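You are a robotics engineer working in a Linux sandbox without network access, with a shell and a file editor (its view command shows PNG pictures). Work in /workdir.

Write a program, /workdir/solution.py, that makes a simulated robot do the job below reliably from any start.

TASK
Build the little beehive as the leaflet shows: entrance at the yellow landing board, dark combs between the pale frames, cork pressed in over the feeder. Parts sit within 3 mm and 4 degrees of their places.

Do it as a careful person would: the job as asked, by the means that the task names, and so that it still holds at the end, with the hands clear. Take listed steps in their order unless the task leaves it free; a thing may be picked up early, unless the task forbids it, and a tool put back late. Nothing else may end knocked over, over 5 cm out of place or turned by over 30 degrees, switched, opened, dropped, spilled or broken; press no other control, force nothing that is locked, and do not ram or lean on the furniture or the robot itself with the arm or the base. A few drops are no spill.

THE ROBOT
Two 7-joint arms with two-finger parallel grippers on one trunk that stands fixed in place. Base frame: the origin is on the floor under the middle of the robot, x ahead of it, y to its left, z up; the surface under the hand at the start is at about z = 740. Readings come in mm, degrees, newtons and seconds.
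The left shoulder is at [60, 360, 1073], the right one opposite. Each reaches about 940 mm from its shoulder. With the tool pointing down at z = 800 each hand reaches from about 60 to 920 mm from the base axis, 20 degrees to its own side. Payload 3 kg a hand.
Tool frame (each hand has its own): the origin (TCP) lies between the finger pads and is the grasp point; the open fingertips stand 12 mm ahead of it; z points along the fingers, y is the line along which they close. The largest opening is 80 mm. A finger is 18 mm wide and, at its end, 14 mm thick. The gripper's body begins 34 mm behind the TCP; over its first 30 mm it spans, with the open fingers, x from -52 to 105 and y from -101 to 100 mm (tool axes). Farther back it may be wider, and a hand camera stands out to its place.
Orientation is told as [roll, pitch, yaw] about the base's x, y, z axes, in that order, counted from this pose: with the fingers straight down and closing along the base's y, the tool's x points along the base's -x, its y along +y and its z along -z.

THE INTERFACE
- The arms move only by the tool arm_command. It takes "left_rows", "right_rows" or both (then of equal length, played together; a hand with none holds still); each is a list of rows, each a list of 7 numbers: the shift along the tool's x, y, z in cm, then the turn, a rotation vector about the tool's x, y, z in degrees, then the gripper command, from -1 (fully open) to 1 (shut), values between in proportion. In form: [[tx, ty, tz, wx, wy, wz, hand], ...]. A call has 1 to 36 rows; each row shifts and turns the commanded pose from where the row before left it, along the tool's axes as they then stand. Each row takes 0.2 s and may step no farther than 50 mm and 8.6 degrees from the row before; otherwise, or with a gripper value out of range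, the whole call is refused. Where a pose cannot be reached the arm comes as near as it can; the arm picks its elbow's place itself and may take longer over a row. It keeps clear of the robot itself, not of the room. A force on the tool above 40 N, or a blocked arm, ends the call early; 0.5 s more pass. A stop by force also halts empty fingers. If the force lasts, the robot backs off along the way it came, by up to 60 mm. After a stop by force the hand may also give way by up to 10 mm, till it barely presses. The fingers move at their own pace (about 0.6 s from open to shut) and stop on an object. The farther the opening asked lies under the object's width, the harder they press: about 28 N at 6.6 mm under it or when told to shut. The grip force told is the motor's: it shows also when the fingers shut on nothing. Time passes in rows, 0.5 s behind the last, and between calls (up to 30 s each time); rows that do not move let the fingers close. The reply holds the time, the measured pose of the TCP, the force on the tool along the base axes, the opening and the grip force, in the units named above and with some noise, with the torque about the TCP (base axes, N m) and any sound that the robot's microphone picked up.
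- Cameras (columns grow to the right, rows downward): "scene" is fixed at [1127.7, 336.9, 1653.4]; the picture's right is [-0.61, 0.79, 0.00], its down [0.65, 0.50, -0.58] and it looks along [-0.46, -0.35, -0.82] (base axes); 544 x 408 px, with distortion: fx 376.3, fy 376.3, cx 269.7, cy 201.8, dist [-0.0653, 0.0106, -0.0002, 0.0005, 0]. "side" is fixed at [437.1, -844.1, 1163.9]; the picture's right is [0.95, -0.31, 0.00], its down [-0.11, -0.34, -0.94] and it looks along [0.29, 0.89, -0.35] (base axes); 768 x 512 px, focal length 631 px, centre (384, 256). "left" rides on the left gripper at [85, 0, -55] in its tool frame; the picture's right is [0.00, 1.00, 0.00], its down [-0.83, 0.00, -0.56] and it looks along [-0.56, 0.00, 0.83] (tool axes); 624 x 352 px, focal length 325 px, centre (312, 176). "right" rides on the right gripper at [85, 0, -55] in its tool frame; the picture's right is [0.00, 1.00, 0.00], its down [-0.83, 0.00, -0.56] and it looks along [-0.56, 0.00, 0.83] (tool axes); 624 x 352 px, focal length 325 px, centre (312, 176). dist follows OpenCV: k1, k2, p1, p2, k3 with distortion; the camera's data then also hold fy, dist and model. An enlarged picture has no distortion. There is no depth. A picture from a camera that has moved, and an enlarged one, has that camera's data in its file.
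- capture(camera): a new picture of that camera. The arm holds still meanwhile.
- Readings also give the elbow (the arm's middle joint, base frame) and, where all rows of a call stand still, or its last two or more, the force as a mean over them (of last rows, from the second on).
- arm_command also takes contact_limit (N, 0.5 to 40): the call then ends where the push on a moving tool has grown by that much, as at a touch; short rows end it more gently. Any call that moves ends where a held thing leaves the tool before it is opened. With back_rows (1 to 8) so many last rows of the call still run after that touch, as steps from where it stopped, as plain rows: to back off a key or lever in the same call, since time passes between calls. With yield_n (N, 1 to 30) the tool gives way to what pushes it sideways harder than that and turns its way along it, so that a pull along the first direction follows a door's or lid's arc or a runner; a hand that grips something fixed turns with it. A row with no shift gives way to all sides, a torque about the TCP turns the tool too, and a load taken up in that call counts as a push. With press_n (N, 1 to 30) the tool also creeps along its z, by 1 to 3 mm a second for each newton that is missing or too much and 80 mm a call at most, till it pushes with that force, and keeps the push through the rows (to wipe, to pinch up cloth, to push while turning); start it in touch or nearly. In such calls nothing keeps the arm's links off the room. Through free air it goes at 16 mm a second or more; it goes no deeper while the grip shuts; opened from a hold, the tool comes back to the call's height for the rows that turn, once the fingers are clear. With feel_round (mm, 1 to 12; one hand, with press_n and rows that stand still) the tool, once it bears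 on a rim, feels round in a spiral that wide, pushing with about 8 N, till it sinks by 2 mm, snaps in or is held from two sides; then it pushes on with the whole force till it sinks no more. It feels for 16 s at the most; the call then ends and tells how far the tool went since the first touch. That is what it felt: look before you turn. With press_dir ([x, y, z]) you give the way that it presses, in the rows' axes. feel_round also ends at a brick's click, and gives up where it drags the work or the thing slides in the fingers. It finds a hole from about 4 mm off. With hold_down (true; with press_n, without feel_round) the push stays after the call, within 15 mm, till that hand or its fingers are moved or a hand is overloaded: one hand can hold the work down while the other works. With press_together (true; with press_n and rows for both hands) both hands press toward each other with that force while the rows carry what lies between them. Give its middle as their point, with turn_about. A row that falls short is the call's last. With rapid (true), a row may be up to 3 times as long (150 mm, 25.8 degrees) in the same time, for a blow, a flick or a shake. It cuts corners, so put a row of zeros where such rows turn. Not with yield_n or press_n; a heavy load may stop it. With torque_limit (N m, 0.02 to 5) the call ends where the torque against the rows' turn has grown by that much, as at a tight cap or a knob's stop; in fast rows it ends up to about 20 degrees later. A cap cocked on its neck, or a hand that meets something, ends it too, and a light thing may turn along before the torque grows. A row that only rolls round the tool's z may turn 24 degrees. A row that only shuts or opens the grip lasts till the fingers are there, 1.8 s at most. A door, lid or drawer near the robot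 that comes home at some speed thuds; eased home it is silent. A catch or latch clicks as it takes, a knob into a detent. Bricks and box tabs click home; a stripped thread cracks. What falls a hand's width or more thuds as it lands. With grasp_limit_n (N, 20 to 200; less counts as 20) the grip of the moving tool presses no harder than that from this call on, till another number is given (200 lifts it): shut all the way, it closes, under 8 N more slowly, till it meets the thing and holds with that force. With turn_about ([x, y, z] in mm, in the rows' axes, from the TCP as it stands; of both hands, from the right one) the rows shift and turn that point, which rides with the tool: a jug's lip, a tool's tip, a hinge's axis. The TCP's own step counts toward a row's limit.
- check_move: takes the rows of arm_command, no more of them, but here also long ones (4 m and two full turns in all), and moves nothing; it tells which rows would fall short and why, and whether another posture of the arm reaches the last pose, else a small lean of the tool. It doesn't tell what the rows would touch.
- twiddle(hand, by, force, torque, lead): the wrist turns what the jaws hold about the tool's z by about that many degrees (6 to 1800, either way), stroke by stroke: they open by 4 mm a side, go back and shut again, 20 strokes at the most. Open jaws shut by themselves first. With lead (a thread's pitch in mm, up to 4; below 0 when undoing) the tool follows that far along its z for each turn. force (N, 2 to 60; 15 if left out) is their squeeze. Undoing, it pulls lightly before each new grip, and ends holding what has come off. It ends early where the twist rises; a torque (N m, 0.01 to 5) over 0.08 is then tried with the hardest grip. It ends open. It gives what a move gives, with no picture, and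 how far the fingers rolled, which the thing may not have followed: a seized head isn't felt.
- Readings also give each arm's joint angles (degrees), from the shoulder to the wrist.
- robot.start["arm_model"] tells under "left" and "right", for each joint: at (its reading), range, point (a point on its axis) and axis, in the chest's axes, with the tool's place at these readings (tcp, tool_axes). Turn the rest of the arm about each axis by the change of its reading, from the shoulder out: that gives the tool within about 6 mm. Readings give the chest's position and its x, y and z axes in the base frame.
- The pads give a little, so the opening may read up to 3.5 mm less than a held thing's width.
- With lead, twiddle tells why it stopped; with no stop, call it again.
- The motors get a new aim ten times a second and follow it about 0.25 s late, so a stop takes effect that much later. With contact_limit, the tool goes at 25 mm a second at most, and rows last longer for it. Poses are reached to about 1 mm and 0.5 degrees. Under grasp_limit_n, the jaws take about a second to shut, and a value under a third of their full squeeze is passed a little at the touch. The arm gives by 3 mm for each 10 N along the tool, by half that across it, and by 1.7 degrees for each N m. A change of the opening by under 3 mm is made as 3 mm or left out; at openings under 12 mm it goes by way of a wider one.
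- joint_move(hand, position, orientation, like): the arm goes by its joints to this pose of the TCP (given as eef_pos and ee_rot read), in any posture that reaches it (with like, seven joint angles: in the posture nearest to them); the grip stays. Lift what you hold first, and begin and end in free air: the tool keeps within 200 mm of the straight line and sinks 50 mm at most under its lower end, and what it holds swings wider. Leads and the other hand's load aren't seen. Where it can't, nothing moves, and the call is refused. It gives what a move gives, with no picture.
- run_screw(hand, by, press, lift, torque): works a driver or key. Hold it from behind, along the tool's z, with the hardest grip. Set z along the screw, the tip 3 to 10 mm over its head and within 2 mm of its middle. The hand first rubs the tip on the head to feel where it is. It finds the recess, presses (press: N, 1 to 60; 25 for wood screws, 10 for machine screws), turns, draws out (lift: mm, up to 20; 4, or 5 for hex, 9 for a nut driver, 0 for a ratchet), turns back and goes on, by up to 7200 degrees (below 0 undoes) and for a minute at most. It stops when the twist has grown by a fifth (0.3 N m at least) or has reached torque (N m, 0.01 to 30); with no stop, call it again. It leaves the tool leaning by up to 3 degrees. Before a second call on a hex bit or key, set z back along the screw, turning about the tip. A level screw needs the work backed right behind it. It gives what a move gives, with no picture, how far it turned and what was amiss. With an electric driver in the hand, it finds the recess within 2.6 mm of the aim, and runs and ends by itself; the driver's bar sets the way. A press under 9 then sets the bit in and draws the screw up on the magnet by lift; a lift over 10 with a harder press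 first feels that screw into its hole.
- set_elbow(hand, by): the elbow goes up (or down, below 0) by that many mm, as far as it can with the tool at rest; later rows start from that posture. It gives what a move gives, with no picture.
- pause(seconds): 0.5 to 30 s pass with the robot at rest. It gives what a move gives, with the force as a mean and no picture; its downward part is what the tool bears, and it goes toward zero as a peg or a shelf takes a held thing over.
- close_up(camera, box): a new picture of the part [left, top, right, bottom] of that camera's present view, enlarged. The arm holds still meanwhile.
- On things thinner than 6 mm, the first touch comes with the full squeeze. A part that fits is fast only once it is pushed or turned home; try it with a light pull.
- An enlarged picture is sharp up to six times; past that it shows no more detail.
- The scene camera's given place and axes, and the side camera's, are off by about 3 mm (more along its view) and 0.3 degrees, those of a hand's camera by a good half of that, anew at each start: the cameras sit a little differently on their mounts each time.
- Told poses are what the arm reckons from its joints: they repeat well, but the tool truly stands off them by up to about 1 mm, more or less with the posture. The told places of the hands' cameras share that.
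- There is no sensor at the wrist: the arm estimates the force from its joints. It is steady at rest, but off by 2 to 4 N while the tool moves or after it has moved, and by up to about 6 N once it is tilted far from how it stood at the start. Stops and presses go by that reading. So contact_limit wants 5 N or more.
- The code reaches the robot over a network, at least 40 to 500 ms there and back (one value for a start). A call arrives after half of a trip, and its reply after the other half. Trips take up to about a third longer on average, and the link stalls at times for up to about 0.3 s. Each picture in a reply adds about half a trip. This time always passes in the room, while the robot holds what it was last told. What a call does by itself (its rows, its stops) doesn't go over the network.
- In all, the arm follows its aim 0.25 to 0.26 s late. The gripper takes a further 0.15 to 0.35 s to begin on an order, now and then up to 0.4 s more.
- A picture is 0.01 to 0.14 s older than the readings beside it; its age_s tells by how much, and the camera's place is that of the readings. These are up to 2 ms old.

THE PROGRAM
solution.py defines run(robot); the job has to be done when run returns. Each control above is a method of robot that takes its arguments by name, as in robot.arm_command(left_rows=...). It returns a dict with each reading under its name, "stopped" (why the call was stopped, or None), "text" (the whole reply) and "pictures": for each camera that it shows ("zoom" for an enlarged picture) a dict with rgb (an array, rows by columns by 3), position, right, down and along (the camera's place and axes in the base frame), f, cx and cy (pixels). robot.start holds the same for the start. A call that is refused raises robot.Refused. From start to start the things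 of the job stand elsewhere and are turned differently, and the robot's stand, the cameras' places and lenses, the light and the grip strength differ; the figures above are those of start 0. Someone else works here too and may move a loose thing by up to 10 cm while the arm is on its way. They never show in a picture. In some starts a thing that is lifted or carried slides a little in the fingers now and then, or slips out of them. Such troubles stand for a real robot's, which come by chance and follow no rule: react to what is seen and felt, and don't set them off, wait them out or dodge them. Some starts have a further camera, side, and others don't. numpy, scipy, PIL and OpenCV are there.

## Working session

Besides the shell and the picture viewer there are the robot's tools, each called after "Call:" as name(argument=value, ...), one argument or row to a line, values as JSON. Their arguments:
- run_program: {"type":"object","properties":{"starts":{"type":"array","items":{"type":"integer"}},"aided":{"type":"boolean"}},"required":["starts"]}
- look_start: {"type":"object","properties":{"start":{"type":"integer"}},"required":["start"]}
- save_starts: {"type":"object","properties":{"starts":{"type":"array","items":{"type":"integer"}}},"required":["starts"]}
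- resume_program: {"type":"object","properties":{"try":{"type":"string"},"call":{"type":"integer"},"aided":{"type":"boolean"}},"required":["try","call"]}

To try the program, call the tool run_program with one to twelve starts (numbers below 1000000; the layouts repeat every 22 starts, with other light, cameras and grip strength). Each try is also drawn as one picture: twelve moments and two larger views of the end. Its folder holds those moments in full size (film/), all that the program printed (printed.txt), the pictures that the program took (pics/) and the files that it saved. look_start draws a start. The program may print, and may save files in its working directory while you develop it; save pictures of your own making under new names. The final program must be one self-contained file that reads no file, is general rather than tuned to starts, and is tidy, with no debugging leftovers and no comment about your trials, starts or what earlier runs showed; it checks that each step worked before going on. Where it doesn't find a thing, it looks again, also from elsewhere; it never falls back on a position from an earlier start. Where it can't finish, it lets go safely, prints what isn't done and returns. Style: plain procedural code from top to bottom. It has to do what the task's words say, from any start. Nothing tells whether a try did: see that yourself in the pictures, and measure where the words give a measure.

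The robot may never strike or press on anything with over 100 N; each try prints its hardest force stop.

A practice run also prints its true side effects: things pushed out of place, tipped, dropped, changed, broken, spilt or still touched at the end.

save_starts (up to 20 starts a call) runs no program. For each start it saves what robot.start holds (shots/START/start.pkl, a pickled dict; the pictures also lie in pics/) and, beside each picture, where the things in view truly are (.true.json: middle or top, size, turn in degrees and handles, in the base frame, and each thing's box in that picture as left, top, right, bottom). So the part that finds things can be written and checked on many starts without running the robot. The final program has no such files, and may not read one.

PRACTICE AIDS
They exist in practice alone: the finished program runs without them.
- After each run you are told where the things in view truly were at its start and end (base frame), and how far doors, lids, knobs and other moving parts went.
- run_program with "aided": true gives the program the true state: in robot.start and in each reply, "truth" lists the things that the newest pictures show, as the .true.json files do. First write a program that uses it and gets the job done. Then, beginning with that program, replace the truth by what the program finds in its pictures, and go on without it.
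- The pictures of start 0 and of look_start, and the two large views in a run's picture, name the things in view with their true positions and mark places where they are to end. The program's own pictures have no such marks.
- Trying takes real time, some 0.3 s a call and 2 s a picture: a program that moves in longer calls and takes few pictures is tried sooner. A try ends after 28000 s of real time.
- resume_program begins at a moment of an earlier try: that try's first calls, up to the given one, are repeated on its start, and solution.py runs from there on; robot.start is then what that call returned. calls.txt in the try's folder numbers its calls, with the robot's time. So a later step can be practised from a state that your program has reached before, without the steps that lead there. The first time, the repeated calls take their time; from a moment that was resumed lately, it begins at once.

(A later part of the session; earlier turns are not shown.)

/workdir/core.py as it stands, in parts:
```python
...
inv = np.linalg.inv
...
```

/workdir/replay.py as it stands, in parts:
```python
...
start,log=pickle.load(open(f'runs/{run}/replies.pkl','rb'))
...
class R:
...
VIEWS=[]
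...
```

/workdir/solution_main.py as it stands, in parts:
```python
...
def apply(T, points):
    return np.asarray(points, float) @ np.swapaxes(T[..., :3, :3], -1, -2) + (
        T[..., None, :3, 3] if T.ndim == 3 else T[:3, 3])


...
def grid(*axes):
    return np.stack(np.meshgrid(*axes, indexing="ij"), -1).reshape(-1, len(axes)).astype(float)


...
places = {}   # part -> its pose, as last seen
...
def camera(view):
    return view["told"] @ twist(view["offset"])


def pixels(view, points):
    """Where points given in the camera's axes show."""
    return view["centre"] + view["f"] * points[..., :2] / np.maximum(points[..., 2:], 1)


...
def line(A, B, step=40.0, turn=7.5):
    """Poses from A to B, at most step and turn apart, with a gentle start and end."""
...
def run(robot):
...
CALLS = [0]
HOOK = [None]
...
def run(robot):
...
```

```bash
cd /workdir && cat runs/023_start47/printed.txt | cut -c1-420
```

```text
=== cam -90 y 570
  #1 t51.2 l n19 [519.7 569.9 999.7   0.3   0.1 -90.2] err [-0.1 -0.3  0.3 -0.3  0.1  0.2] F [ 1.1 -2.   1.4] w 59.8 
left hand would fall short: row 1, 2, 3 (row 1: joint 5, 7 at its end (1 is at the shoulder); short by 19.0 mm and 15.0 degrees; another posture of the arm reaches the last pose)
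  #3 t57.4 l n0 [469.6 570.  849.9  90.1   0.1 -90. ] err [ 0.  -0.1 -0.4 -0.1 -0.   0.1] F [-0.9  3.5  3.4] w 59.8 
   joints [-93.7  35.9  40.3 152.1 123.1  71.7  77.2] elbow [98.0, 598.9, 1291.9]
  #4 t61.5 l n16 [512.2 570.1 745.   90.1   0.1 -90. ] err [ 0.1  0.   0.2 -0.1 -0.   0.1] F [0.7 1.9 1.9] w 59.8 
True [-83.3  58.6  31.6 135.4 120.3  70.8  69. ]
  #6 t67.5 l n21 [470.2 569.8 949.8  90.1   0.1 -90. ] err [-0.2 -0.2  0.2 -0.1 -0.   0.1] F [-0.3  3.1  2.2] w 59.8 
True [-100.7    5.7   55.9  161.1  133.5   75.8   97.8]
  #7 t74.1 l n0 [ 520.2  570.  1049.9    0.1    0.1  -90.2] err [ 0.   0.2  0.1 -0.1  0.1  0.2] F [-0.4 -0.3  1.3] w 59.8 
   joints [ 77.9 -82.6 -69.  122.  -72.3 103.3 -66.8] elbow [71.1, 679.1, 1143.0]
=== cam -90 y 380
  #8 t75.2 l n1 [ 519.8  570.2 1090.4    0.3    0.   -90.1] err [ 0.2 -0.2 -0.4 -0.3 -0.   0.1] F [-0.6  0.1  1.2] w 59.8 
  #9 t77.2 l n0 [ 520.   379.5 1090.     0.1    0.2  -90.2] err [-0.5  0.   0.  -0.1  0.2  0.2] F [-0.5 -2.6 -1.8] w 59.8 
  #10 t79.6 l n7 [519.9 380.  999.8   0.1   0.1 -90.2] err [ 0.  -0.1  0.2 -0.1  0.1  0.2] F [-0.2 -0.9  1.2] w 59.8 
left hand would fall short: row 1, 2, 3 (row 1: joint 2, 5 at its end (1 is at the shoulder); short by 33.0 mm and 26.0 degrees; another posture of the arm reaches the last pose)
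  #12 t86.6 l n0 [470.1 380.1 850.4  90.2   0.1 -90. ] err [ 0.1  0.4  0.1 -0.2 -0.   0.1] F [-0.9  2.4  2.9] w 59.8 
   joints [-105.7   71.8   51.3  161.4  130.8   62.3   33.3] elbow [36.2, 682.0, 1123.0]
  #13 t90.8 l n16 [511.8 379.9 745.3  90.2   0.2 -90. ] err [-0.1  0.3 -0.2 -0.2 -0.   0.2] F [-1.8  3.4  2.6] w 59.8 
True [-92.7  85.2  41.2 143.4 123.3  64.7  34.6]
  #15 t96.6 l n21 [469.5 380.  950.3  89.8   0.1 -90. ] err [ 0.   0.3 -0.5  0.2  0.   0.1] F [-1.   4.3  2.3] w 59.8 
True [-119.9   66.8   74.6  169.9  148.8   53.9   32.1]
  #16 t103.2 l n0 [ 519.5  379.5 1050.4   -0.1   -0.2  -90.1] err [-0.5 -0.5 -0.4  0.1 -0.2  0.1] F [1.  0.3 0.4] w 59.8 
   joints [ 72.4 -39.  -67.1 134.3 -38.3  68.5 -63. ] elbow [79.9, 549.1, 1339.1]
=== cam -90 y 200
  #17 t104.3 l n1 [ 520.   380.4 1090.3   -0.1   -0.2  -90.1] err [ 0.4  0.  -0.3  0.1 -0.2  0.1] F [-0.5 -2.8 -0.5] w 59.8 
  #18 t106.0 l n0 [ 520.   200.  1090.6   -0.2    0.   -90.1] err [ 0.   0.  -0.6  0.2  0.   0.1] F [-0.2 -0.6  0.9] w 59.8 
  #19 t108.4 l n7 [520.5 200.1 999.5  -0.2  -0.2 -90.1] err [ 0.1  0.5  0.5  0.2 -0.2  0.1] F [ 0.6 -0.3 -0.5] w 59.8 
every row is in reach
  #21 t113.9 l n0 [469.6 200.1 850.5  89.9  -0.1 -89.9] err [ 0.1  0.5 -0.4  0.1  0.1 -0.1] F [0.  3.5 2.2] w 59.8 
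   joints [  83.    31.9  -35.9  157.6 -130.6   78.6  105. ] elbow [135.0, 144.2, 1306.0]
  #22 t118.0 l n16 [511.9 200.3 744.8  89.9  -0.1 -89.8] err [ 0.3 -0.2 -0.1  0.1  0.2 -0.1] F [0.3 2.5 3.3] w 59.8 
True [  73.3   55.8  -27.1  140.2 -127.5   78.9  113.2]
  #24 t123.9 l n21 [470.1 199.7 949.9  89.9  -0.1 -89.8] err [-0.3 -0.1  0.1  0.1  0.2 -0.1] F [-1.2  3.7  2.3] w 59.8 
True [  84.5   -1.1  -48.7  166.8 -143.3   79.1   81.1]
  #25 t128.1 l n0 [ 519.9  199.7 1050.2    0.2    0.1  -90. ] err [-0.3 -0.1 -0.2 -0.2  0.1  0. ] F [-0.2 -0.5 -1. ] w 59.8 
   joints [ 91.4 -25.1 -67.3 131.  -26.6  61.8 -50.6] elbow [139.0, 463.0, 1373.1]
=== cam 90 y 570
  #26 t129.3 l n1 [ 519.9  199.6 1090.2    0.    -0.1  -90. ] err [-0.4 -0.1 -0.2  0.  -0.1  0. ] F [ 0.  -0.8 -0.3] w 59.8 
  #27 t133.2 l n0 [ 520.4  570.2 1090.3   -0.3    0.1   59.9] err [-0.4 -0.2 -0.3  0.3  0.1  0.1] F [-0.5 -1.   0.5] w 59.8 
  #28 t135.5 l n7 [520.3 570.  999.8  -0.2   0.   59.8] err [-0.1 -0.3  0.2  0.2  0.   0.2] F [-0.4 -1.8  1.1] w 59.8 
every row is in reach
  #30 t140.6 l n0 [469.8 570.  850.3 -90.1   0.   90.1] err [ 0.  -0.3 -0.2  0.1 -0.1  0. ] F [-1.   1.8  3. ] w 59.8 
   joints [-113.    51.3   54.6  150.2  117.3   55.6 -111.4] elbow [13.9, 641.2, 1232.9]
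  #31 t144.8 l n16 [511.6 569.6 744.5 -90.1   0.   90. ] err [ 0.4  0.5 -0.4  0.1  0.  -0. ] F [-1.   3.5  5.2] w 59.8 
True [ -98.4   69.2   42.   134.   113.5   57.2 -117.2]
  #33 t150.7 l n21 [469.9 570.1 949.8 -90.1   0.   90.1] err [-0.1  0.2 -0.1  0.1 -0.1  0. ] F [-1.   2.6  3. ] w 59.8 
True [-131.2   36.9   80.5  157.7  125.4   52.2  -99.7]
  #34 t157.7 l n0 [ 520.6  570.2 1049.4   -0.1    0.2  -90.1] err [0.2 0.6 0.6 0.1 0.2 0.1] F [-0.9 -1.3  0.4] w 59.8 
   joints [ 78.  -82.4 -69.1 121.9 -72.3 103.4 -66.7] elbow [71.0, 679.0, 1143.9]
=== cam 90 y 380
  #35 t158.9 l n1 [ 520.1  569.7 1090.8    0.1    0.1  -90. ] err [-0.3  0.1 -0.8 -0.1  0.1  0. ] F [-0.5  0.4  1. ] w 59.8 
  #36 t163.6 l n0 [ 520.1  380.  1090.     0.1    0.2   59.8] err [-0.  -0.1  0.  -0.1  0.2  0.2] F [ 1.5 -1.5  0.3] w 59.8 
  #37 t166.0 l n7 [520.1 380.3 999.5   0.1   0.2  59.7] err [-0.3  0.1  0.5 -0.1  0.2  0.3] F [-0.8 -0.8 -1.5] w 59.8 
left hand would fall short: row 1, 2, 3 (row 1: joint 5 at its end (1 is at the shoulder); short by 30.0 mm and 27.0 degrees; another posture of the arm reaches the last pose)
  #39 t170.8 l n0 [469.7 380.7 849.4 -89.9  -0.2  90. ] err [-0.7  0.6 -0.3 -0.1 -0.   0.2] F [-1.9  3.1  3.9] w 59.8 
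   joints [ -76.1  -80.2  131.4  161.7 -131.4   63.6  -24.3] elbow [43.0, 33.9, 1073.0]
  #40 t175.1 l n16 [512.1 379.9 744.8 -89.9   0.   90. ] err [ 0.1  0.2  0.1 -0.1  0.  -0. ] F [-0.7  3.2  2.4] w 59.8 
True [ -94.   -86.   139.9  144.3 -126.7   71.3  -31.9]
  #42 t181.4 l n21 [469.8 380.3 950.1 -89.9   0.   90. ] err [-0.3 -0.1 -0.2 -0.1  0.  -0. ] F [-0.8  3.7  2.2] w 59.8 
True [ -63.7  -80.1  113.3  170.2 -149.2   55.6  -16.5]
  #43 t187.7 l n0 [ 520.2  380.1 1050.1    0.     0.   -90.1] err [ 0.1  0.2 -0.1  0.   0.   0.1] F [-0.4 -1.4  0.8] w 59.8 
   joints [ 72.2 -38.6 -67.  134.4 -38.3  68.2 -63.1] elbow [80.1, 547.0, 1340.1]
=== cam 90 y 200
  #44 t188.8 l n1 [ 520.   380.4 1090.3    0.1    0.   -90.1] err [ 0.4  0.  -0.3 -0.1 -0.   0.1] F [ 0.7 -1.4 -0.2] w 59.8 
  #45 t193.2 l n0 [ 520.2  200.  1090.1   -0.1    0.1   60.1] err [-0.1 -0.2 -0.1  0.1  0.1 -0.1] F [ 1.3  0.5 -0.4] w 59.8 
  #46 t195.5 l n7 [520.3 199.7 999.4  -0.1   0.2  60. ] err [ 0.1 -0.4  0.6  0.1  0.2 -0. ] F [ 1.1 -1.8 -0.3] w 59.8 
left hand would fall short: row 1, 2, 3 (row 1: joint 5 at its end (1 is at the shoulder); short by 26.0 mm and 22.0 degrees; another posture of the arm reaches the last pose)
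  #48 t201.2 l n0 [470.2 199.7 850.1 -89.9  -0.1  89.9] err [ 0.3 -0.1  0.2 -0.1  0.1  0.1] F [-0.8  2.3  2.3] w 59.8 
   joints [ 123.    70.4  -59.6  152.4 -119.1   41.7  -51.1] elbow [-49.9, 60.1, 1139.0]
  #49 t205.3 l n16 [511.9 199.9 745.3 -89.9   0.   89.9] err [ 0.1 -0.3 -0.1 -0.1  0.1  0. ] F [-0.5  3.6  2. ] w 59.8 
True [ 109.2   83.7  -47.9  136.3 -112.    45.3  -49.3]
  #51 t211.1 l n21 [470.2 200.  950.  -89.9   0.   89.9] err [ 0.   0.   0.2 -0.1  0.1  0. ] F [0.  3.1 1.6] w 59.8 
True [ 133.8   63.   -80.2  159.1 -132.5   35.8  -54.7]
  #52 t215.1 l n0 [ 520.2  200.3 1050.4   -0.2   -0.1  -89.9] err [ 0.3  0.2 -0.4  0.2 -0.1 -0.1] F [ 0.4 -0.8  0.1] w 59.8 
   joints [ 68.7 -13.3 -47.8 131.7 -11.3  58.  -62.1] elbow [109.8, 400.0, 1393.0]
                                                                                                                                                                                                                                                                                                                                                                                                                                    
```

```bash
cd /workdir && cp solution_main.py solution.py
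grep -c "find\|locate" runs/019*/printed.txt | head -12; grep -h " find " runs/019*/printed.txt runs/018*/printed.txt | awk '{c=substr($1,2)+0; if (c>14) print}' | cut -c1-100
cat > /tmp/ortho.py <<'E'
import sys; sys.argv=['x','019_start56','215']; sys.path.insert(0,'.')
import replay as R, numpy as np, cv2
S=R.S; out=[]
def hook(tag,args):
    c=S.CALLS[0]
    if tag=='measure' and c in(118,146,174,201):
        name=args[0]; T=S.places[name]; v=R.VIEWS[-1]
        s=np.sign(S.apply(S.inv(T),S.camera(v)[:3,3])[1]); y=s*{118:4.5,146:4.5,174:12,201:8}[c]
        xs=np.arange(-70,70,.25); zs=np.arange(10,-115,-.25)
        P=S.grid(zs,[y],xs)[:,::-1]
        at=S.pixels(v,S.apply(S.inv(S.camera(v))@T,P)).reshape(len(zs),len(xs),2).astype(np.float32)
        im=cv2.remap(np.ascontiguousarray(v['rgb'][...,::-1]),at,None,cv2.INTER_CUBIC)
        L=np.log(im[200:330,200:360].reshape(-1,3)+20.); L=np.median(L,0); print(name,'colour',L[2]-L[1],L[0]-L[1],L[1],file=sys.stderr)
        for x in range(-60,61,10): cv2.line(im,((x+70)*4,0),((x+70)*4,499),(0,0,255) if x==0 else (0,255,0),1) if x%20==0 else 0
        for z in range(0,-111,-20): cv2.line(im,(0,(10-z)*4),(559,(10-z)*4),(0,255,0),1)
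        out.append(im)
S.HOOK[0]=hook
try: S.run(R.R())
except R.End: pass
cv2.imwrite('v/a.png',np.vstack([np.hstack(out[:2]),np.hstack(out[2:])]))
E
python3 /tmp/ortho.py >/dev/null
```

```text
runs/019_start52/printed.txt:16
runs/019_start53/printed.txt:16
runs/019_start54/printed.txt:14
runs/019_start55/printed.txt:17
runs/019_start56/printed.txt:13
runs/019_start57/printed.txt:15
runs/019_start58/printed.txt:17
runs/019_start59/printed.txt:14
runs/019_start60/printed.txt:16
runs/019_start61/printed.txt:13
runs/019_start62/printed.txt:14
runs/019_start63/printed.txt:13
#368 find cork None 0.00
#105 find long wall 2 [734.6 205.1 855.   -0.   -0.   86.9] 0.17
#249 find comb 2 [677.5  25.  839.   -0.   -0.  -10. ] 0.62
#251 find comb 2 [ 658.9 -185.5  839.    -0.     0.   -10. ] 0.26
#334 find cork [ 902.2 -431.   740.     0.     0.   -96. ] 0.47
#80 find long wall 2 [863.2 304.7 855.1   0.1   0.  105. ] 0.74
#289 find pale frame 2 None 0.00entrance wall colour 0.18430371799794631 -0.8754687373538994 5.123963979403259
vent wall colour 0.0 -0.029558802241544058 4.634728988229636
feeder colour 0.060343129907468374 -0.09531017980432477 5.342334251964811
comb 1 colour 0.46262352194811296 -0.7230001437096267 4.219507705176107
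```

View /workdir/v/a.png

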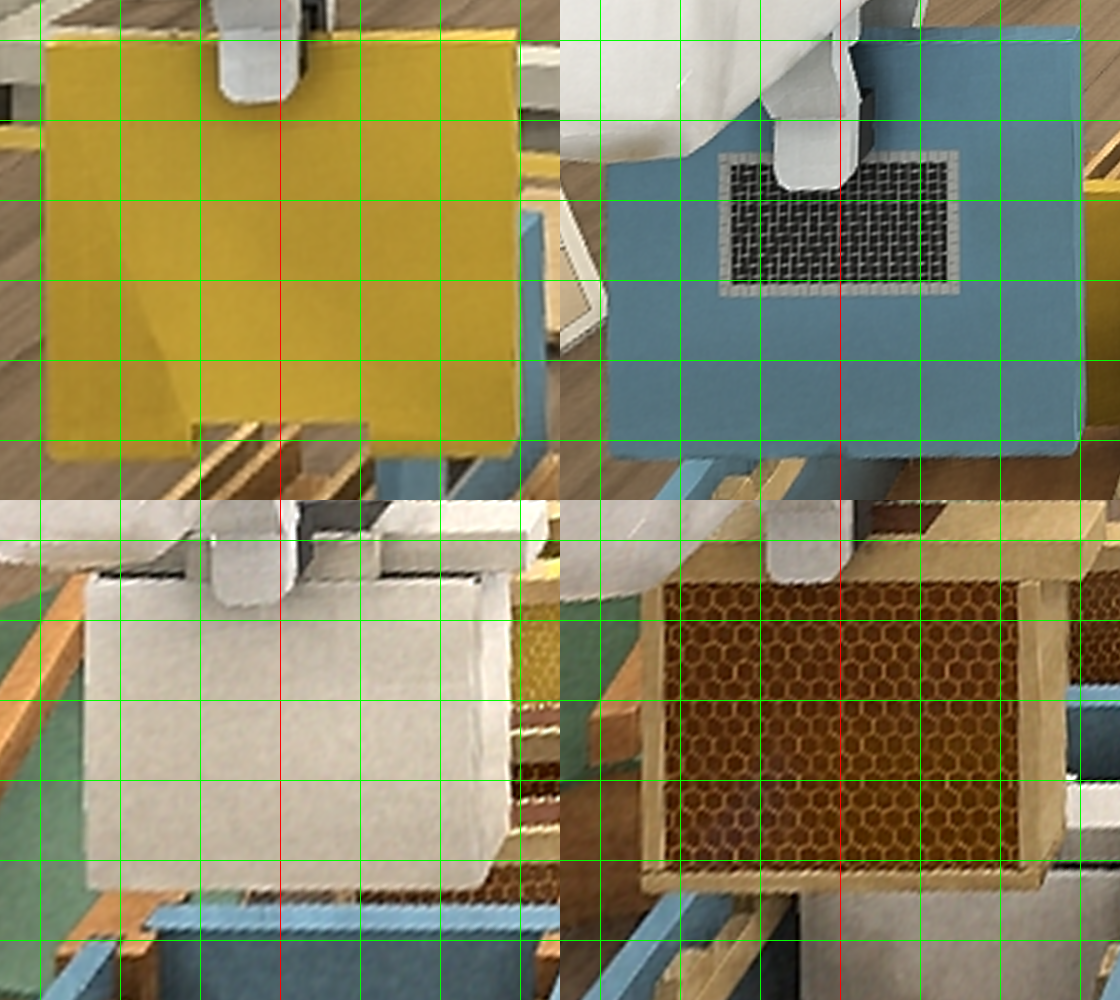

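```bash
cd /workdir && wc -l src/*.py && cat src/1_head.py src/2_shapes.py
```

```text
   64 src/1_head.py
  176 src/2_shapes.py
  253 src/3_vision.py
  213 src/4_motion.py
  105 src/5_find.py
  105 src/6_take.py
  342 src/7_steps.py
   57 src/9_dev.py
 1315 total
"""Builds the little beehive: walls, frames, inner cover, cork and roof, in the leaflet's order.

Parts are found by matching their edges and colours in the hand cameras' pictures. The hive
floor is first drawn near enough for an upright hand to reach all of it.
Lengths are in mm and angles in degrees; poses are 4 x 4 matrices in the base frame.
"""
import cv2
import numpy as np
from numpy.linalg import inv, norm
from scipy.spatial.transform import Rotation

TABLE = 740.0
TABLE_X, TABLE_Y = (530.0, 1280.0), (-700.0, 700.0)


# ---------------------------------------------------------------- poses

def pose(place=(0, 0, 0), roll=0.0, pitch=0.0, yaw=0.0):
    T = np.eye(4)
    T[:3, :3] = Rotation.from_euler("xyz", [roll, pitch, yaw], degrees=True).as_matrix()
    T[:3, 3] = place
    return T


def shift(x=0.0, y=0.0, z=0.0):
    return pose((x, y, z))


def twist(step):
    """The pose(s) given by a shift and a rotation vector."""
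    step = np.asarray(step, float)
    T = np.tile(np.eye(4), step.shape[:-1] + (1, 1))
    T[..., :3, :3] = Rotation.from_rotvec(step[..., 3:], degrees=True).as_matrix()
    T[..., :3, 3] = step[..., :3]
    return T


def untwist(T):
    return np.r_[T[:3, 3], Rotation.from_matrix(T[:3, :3]).as_rotvec(degrees=True)]


def apart(A, B):
    """The distance and the angle between two poses."""
    step = untwist(inv(A) @ B)
    return norm(step[:3]), norm(step[3:])


def apply(T, points):
    return np.asarray(points, float) @ np.swapaxes(T[..., :3, :3], -1, -2) + (
        T[..., None, :3, 3] if T.ndim == 3 else T[:3, 3])


def heading(T):
    return np.degrees(np.arctan2(T[1, 0], T[0, 0]))


def wrap(angle, middle=0.0):
    return (angle - middle + 180) % 360 - 180 + middle


def grid(*axes):
    return np.stack(np.meshgrid(*axes, indexing="ij"), -1).reshape(-1, len(axes)).astype(float)


# ---------------------------------------------------------------- the parts' shapes

# Colours as log(red / green), log(blue / green), log(green), each channel raised by 20.
BLUE, YELLOW, GREEN = (-0.25, 0.10, 5.18), (0.17, -0.75, 5.25), (-0.24, -0.20, 4.93)
ORANGE, PALE, WHITE = (0.30, -0.44, 5.00), (0.13, -0.28, 5.33), (0.01, -0.04, 5.52)
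TAN, CORK, BROWN = (0.13, -0.30, 5.12), (0.23, -0.36, 5.11), (0.36, -0.31, 4.54)
LEMON, SHADED_BLUE = (0.13, -0.70, 5.40), (-0.27, 0.10, 4.90)


def prism(outline, low, high, axis=2):
    """An outline drawn out along an axis: its edges (top, bottom, sides) and bounding planes."""
    rings = np.zeros((2, len(outline), 3))
    rings[:, :, [k for k in range(3) if k != axis]] = outline
    rings[:, :, axis] = [[low], [high]]
    after = np.roll(rings, -1, axis=1)
    way = np.eye(3)[axis]
    normals = np.cross(after[0] - rings[0], way)
    normals /= norm(normals, axis=1, keepdims=True)
    normals *= np.sign(((rings[0] - rings[0].mean(0)) * normals).sum(1))[:, None]
    planes = np.r_[np.c_[normals, (normals * rings[0]).sum(1)], [[*way, high], [*-way, -low]]]
    return {"top": np.stack([rings[1], after[1]], 1), "bottom": np.stack([rings[0], after[0]], 1),
            "sides": np.stack([rings[0], rings[1]], 1), "planes": planes}


def box(x, y, z):
    return prism([(x[0], y[0]), (x[1], y[0]), (x[1], y[1]), (x[0], y[1])], min(z), max(z))


def both(half):
    return -half, half


def ring(radius, x=0.0, sides=20):
    angles = np.arange(sides) * 2 * np.pi / sides
    return np.c_[x + radius * np.cos(angles), radius * np.sin(angles)]


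def all_edges(pieces):
    return [piece[kind] for piece in pieces for kind in ("top", "bottom", "sides")]


def spots(colour, xs, ys, zs):
    return [(point, colour) for point in grid(xs, ys, zs)]


def shape(edges, solids, coloured):
    """Points along the edges with their directions, the convex solids, and spots of known colour."""
    points, ways = [], []
    for a, b in np.concatenate(edges):
        count = max(1, round(0.8 * norm(b - a) ** 0.72))
        points += [a + (b - a) * (k + 0.5) / count for k in range(count)]
        ways += [(b - a) / norm(b - a)] * count
    corners = np.concatenate(all_edges(solids)).reshape(-1, 3)
    return {"points": np.array(points), "ways": np.array(ways),
            "solids": [solid["planes"] for solid in solids],
            "bounds": np.array([corners.min(0), corners.max(0)]),
            "spots": np.array([spot for spot, _ in coloured]),
            "colours": np.array([colour for _, colour in coloured])}


def floor_shape():
    """Origin under the middle of the box, x away from the landing board."""
    solids = [box(both(107), both(77), (9.5, 19)), box((-145, -107), both(45), (10.5, 18.5))]
    edges = all_edges(solids)
    post = np.array([(0, 0), (24, 0), (24, 5.9), (18, 5.9), (18, 16.1), (24, 16.1),
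                     (24, 24), (16.1, 24), (16.1, 18), (5.9, 18), (5.9, 24), (0, 24)])
    cores = np.array([[(0, 18), (0, 18)], [(0, 24), (0, 5.9)], [(0, 5.9), (0, 24)], [(16.1, 24), (16.1, 24)]])
    for sx, sy in grid((-1, 1), (-1, 1)):
        outline = prism(((107, 77) - post) * (sx, sy), 19, 125)
        edges += [outline["top"], outline["sides"]]
        solids += [box(sx * (107 - x), sy * (77 - y), (0, 125)) for x, y in cores]
    return shape(edges, solids, spots(YELLOW, [-126], [0, -32, 32], [18.5])
                 + spots(ORANGE, [-98, 98], [-68, 68], [125]) + spots(ORANGE, [-70, 0, 70], [-50, 50], [19]))


def long_wall_shape():
    """Origin in the middle of the top edge, as for all walls and frames; the rail is on the +y side."""
    solids = [box(both(88.5), both(4.5), (-105, 0)), box(both(81.6), (4.5, 11.5), (-31, -19))]
    for k in range(6):
        a, b = max(-81.6, (k - 3) * 32 + 8.7), min(81.6, (k - 2) * 32 - 8.7)
        solids.append(prism([(a, -19), (b, -19), (b, -12), (b - 3, -9), (a + 3, -9), (a, -12)], 4.5, 11.5, 1))
    return shape(all_edges(solids), solids, spots(BLUE, [0, -82, -55, -28, 28, 55, 82], [0], [0])
                 + spots(TAN, [-48, -16, 16, 48], [8.5], [-9]) + spots(SHADED_BLUE, [-64, -22, 22, 64], [-4.5], [-22]))


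def short_wall_shape(colour):
    solids = [box(both(58.5), both(4.5), (-105, 0))]
    return shape(all_edges(solids), solids, spots(colour, [0, -53, -35, -18, 18, 35, 53], [0], [0]))


def frame_shape(label):
    solids = [box(both(60.5), both(8), (-10, 0)), box((44, 50), both(7.8), (-89, -10)),
              box((-50, -44), both(7.8), (-89, -10))]
    edges = all_edges(solids) + [box(both(20), both(6), (-1, 0))["top"]]
    return shape(edges, solids + [box(both(50), both(2), (-89, -10))],
                 spots(label, [0, -14, -7, 7, 14], [0], [0]) + spots(PALE, [-54, -40, -27, 27, 40, 54], [0], [0]))


def feeder_shape():
    solids = [box((20, 60.5), both(8), (-10, 0)), box((-60.5, -20), both(8), (-10, 0)),
              box(both(49.5), both(12), (-89, -10)),
              box(both(24), (8, 11.6), (-10, 0)), box(both(24), (-11.6, -8), (-10, 0))]
    return shape(all_edges(solids), solids, spots(WHITE, [40, 54, 27, -27, -40, -54], [0], [0]))


def cover_shape():
    """Origin under the middle, x toward the hole."""
    plate, plug = box(both(107), both(77), (6, 12)), box(both(82), both(60), (0, 6))
    neck, knob, crown = prism(ring(9), 12, 21), prism(ring(13), 21, 32), prism(ring(11), 32, 34)
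    edges = all_edges([plate]) + [knob["top"], knob["bottom"], prism(ring(9.5, 64), 0, 12)["top"]]
    return shape(edges, [plate, plug, neck, knob, crown], spots(BROWN, [0], [0], [34])
                 + spots(PALE, [-98, -35, 35, 98], [-68, 68], [12]) + spots(PALE, [-64], [0, -4, 4], [12]))


def cork_shape():
    head, shaft = prism(ring(15), 12.3, 24), prism(ring(9), 0, 12.3)
    return shape([head["top"], head["bottom"], shaft["bottom"]], [head, shaft],
                 spots(CORK, [0, -8, 8], [0, -8, 8], [25]))


def roof_shape():
    """Origin under the middle, level with the skirt's lower edge, x along the ridge."""
    solids = [box(both(123.5), both(8), (63, 81)),
              prism([(-86.2, 0), (86.2, 0), (86.2, 35.5), (0, 61), (-86.2, 35.5)], -116.4, 116.4, 0)]
    solids += [prism([(0, 64.8), (s * 95, 36.9), (s * 95, 33), (0, 61)], -124, 124, 0) for s in (-1, 1)]
    return shape(all_edges(solids), solids, spots(ORANGE, [0, -112, 112], [0], [81])
                 + spots(GREEN, [-112, 0, 112], [-84, 84], [40]))


def stand_shape(width, length):
    solids = [box(both(width / 2), both(length / 2), (0, 27))]
    return shape(all_edges(solids), solids, [])


SHAPES = {"floor": floor_shape(), "long wall": long_wall_shape(), "entrance wall": short_wall_shape(YELLOW),
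          "vent wall": short_wall_shape(BLUE), "feeder": feeder_shape(), "comb": frame_shape(BROWN),
          "pale frame": frame_shape(LEMON), "cover": cover_shape(), "cork": cork_shape(), "roof": roof_shape(),
          "wall stand": stand_shape(110, 200), "frame stand": stand_shape(80, 244)}

# How high over the table each part's origin is while the part waits (walls and frames in their stands).
WAITING = {"floor": 0, "cover": 0, "cork": 0, "roof": 0, "long wall": 115, "entrance wall": 115,
           "vent wall": 115, "feeder": 99, "comb": 99, "pale frame": 99}


def kind(name):
    return name.rstrip("12 ")


def shape_of(name):
    return SHAPES[kind(name)]


def hidden(points, eye, solids):
    """Which of the points lie in or behind one of the solids, seen from the eye."""
    covered = np.zeros(len(points), bool)
    for planes in solids:
        out_point = points @ planes[:, :3].T - planes[:, 3] + 0.15
        out_eye = planes[:, :3] @ eye - planes[:, 3] + 0.15
        cut = out_point / np.where(out_point == out_eye, 1e-9, out_point - out_eye)
        enter = np.where(out_point > 0, np.where(out_eye > 0, 2, cut), 0).max(1)
        leave = np.where((out_point <= 0) & (out_eye > 0), cut, 1).min(1)
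        covered |= enter < leave
    return covered


def hand_solids(opening):
    """Fingers, gripper and wrist, in the tool's axes."""
    half = opening / 2 + 0.5
    fingers = [box(both(x), (s * half, s * (half + y)), z) for s in (-1, 1)
               for x, y, z in ((10, 14.5, (-9, 13)), (12, 28, (-36, -9)))]
    return [solid["planes"] for solid in fingers + [box(both(32), both(103), (-115, -34)), box(both(48), both(48), (-340, -115))]]


CAMERA_SOLIDS = [box((68, 106), both(18), (-88, -50))["planes"], box((30, 80), both(8), (-112, -66))["planes"]]
```

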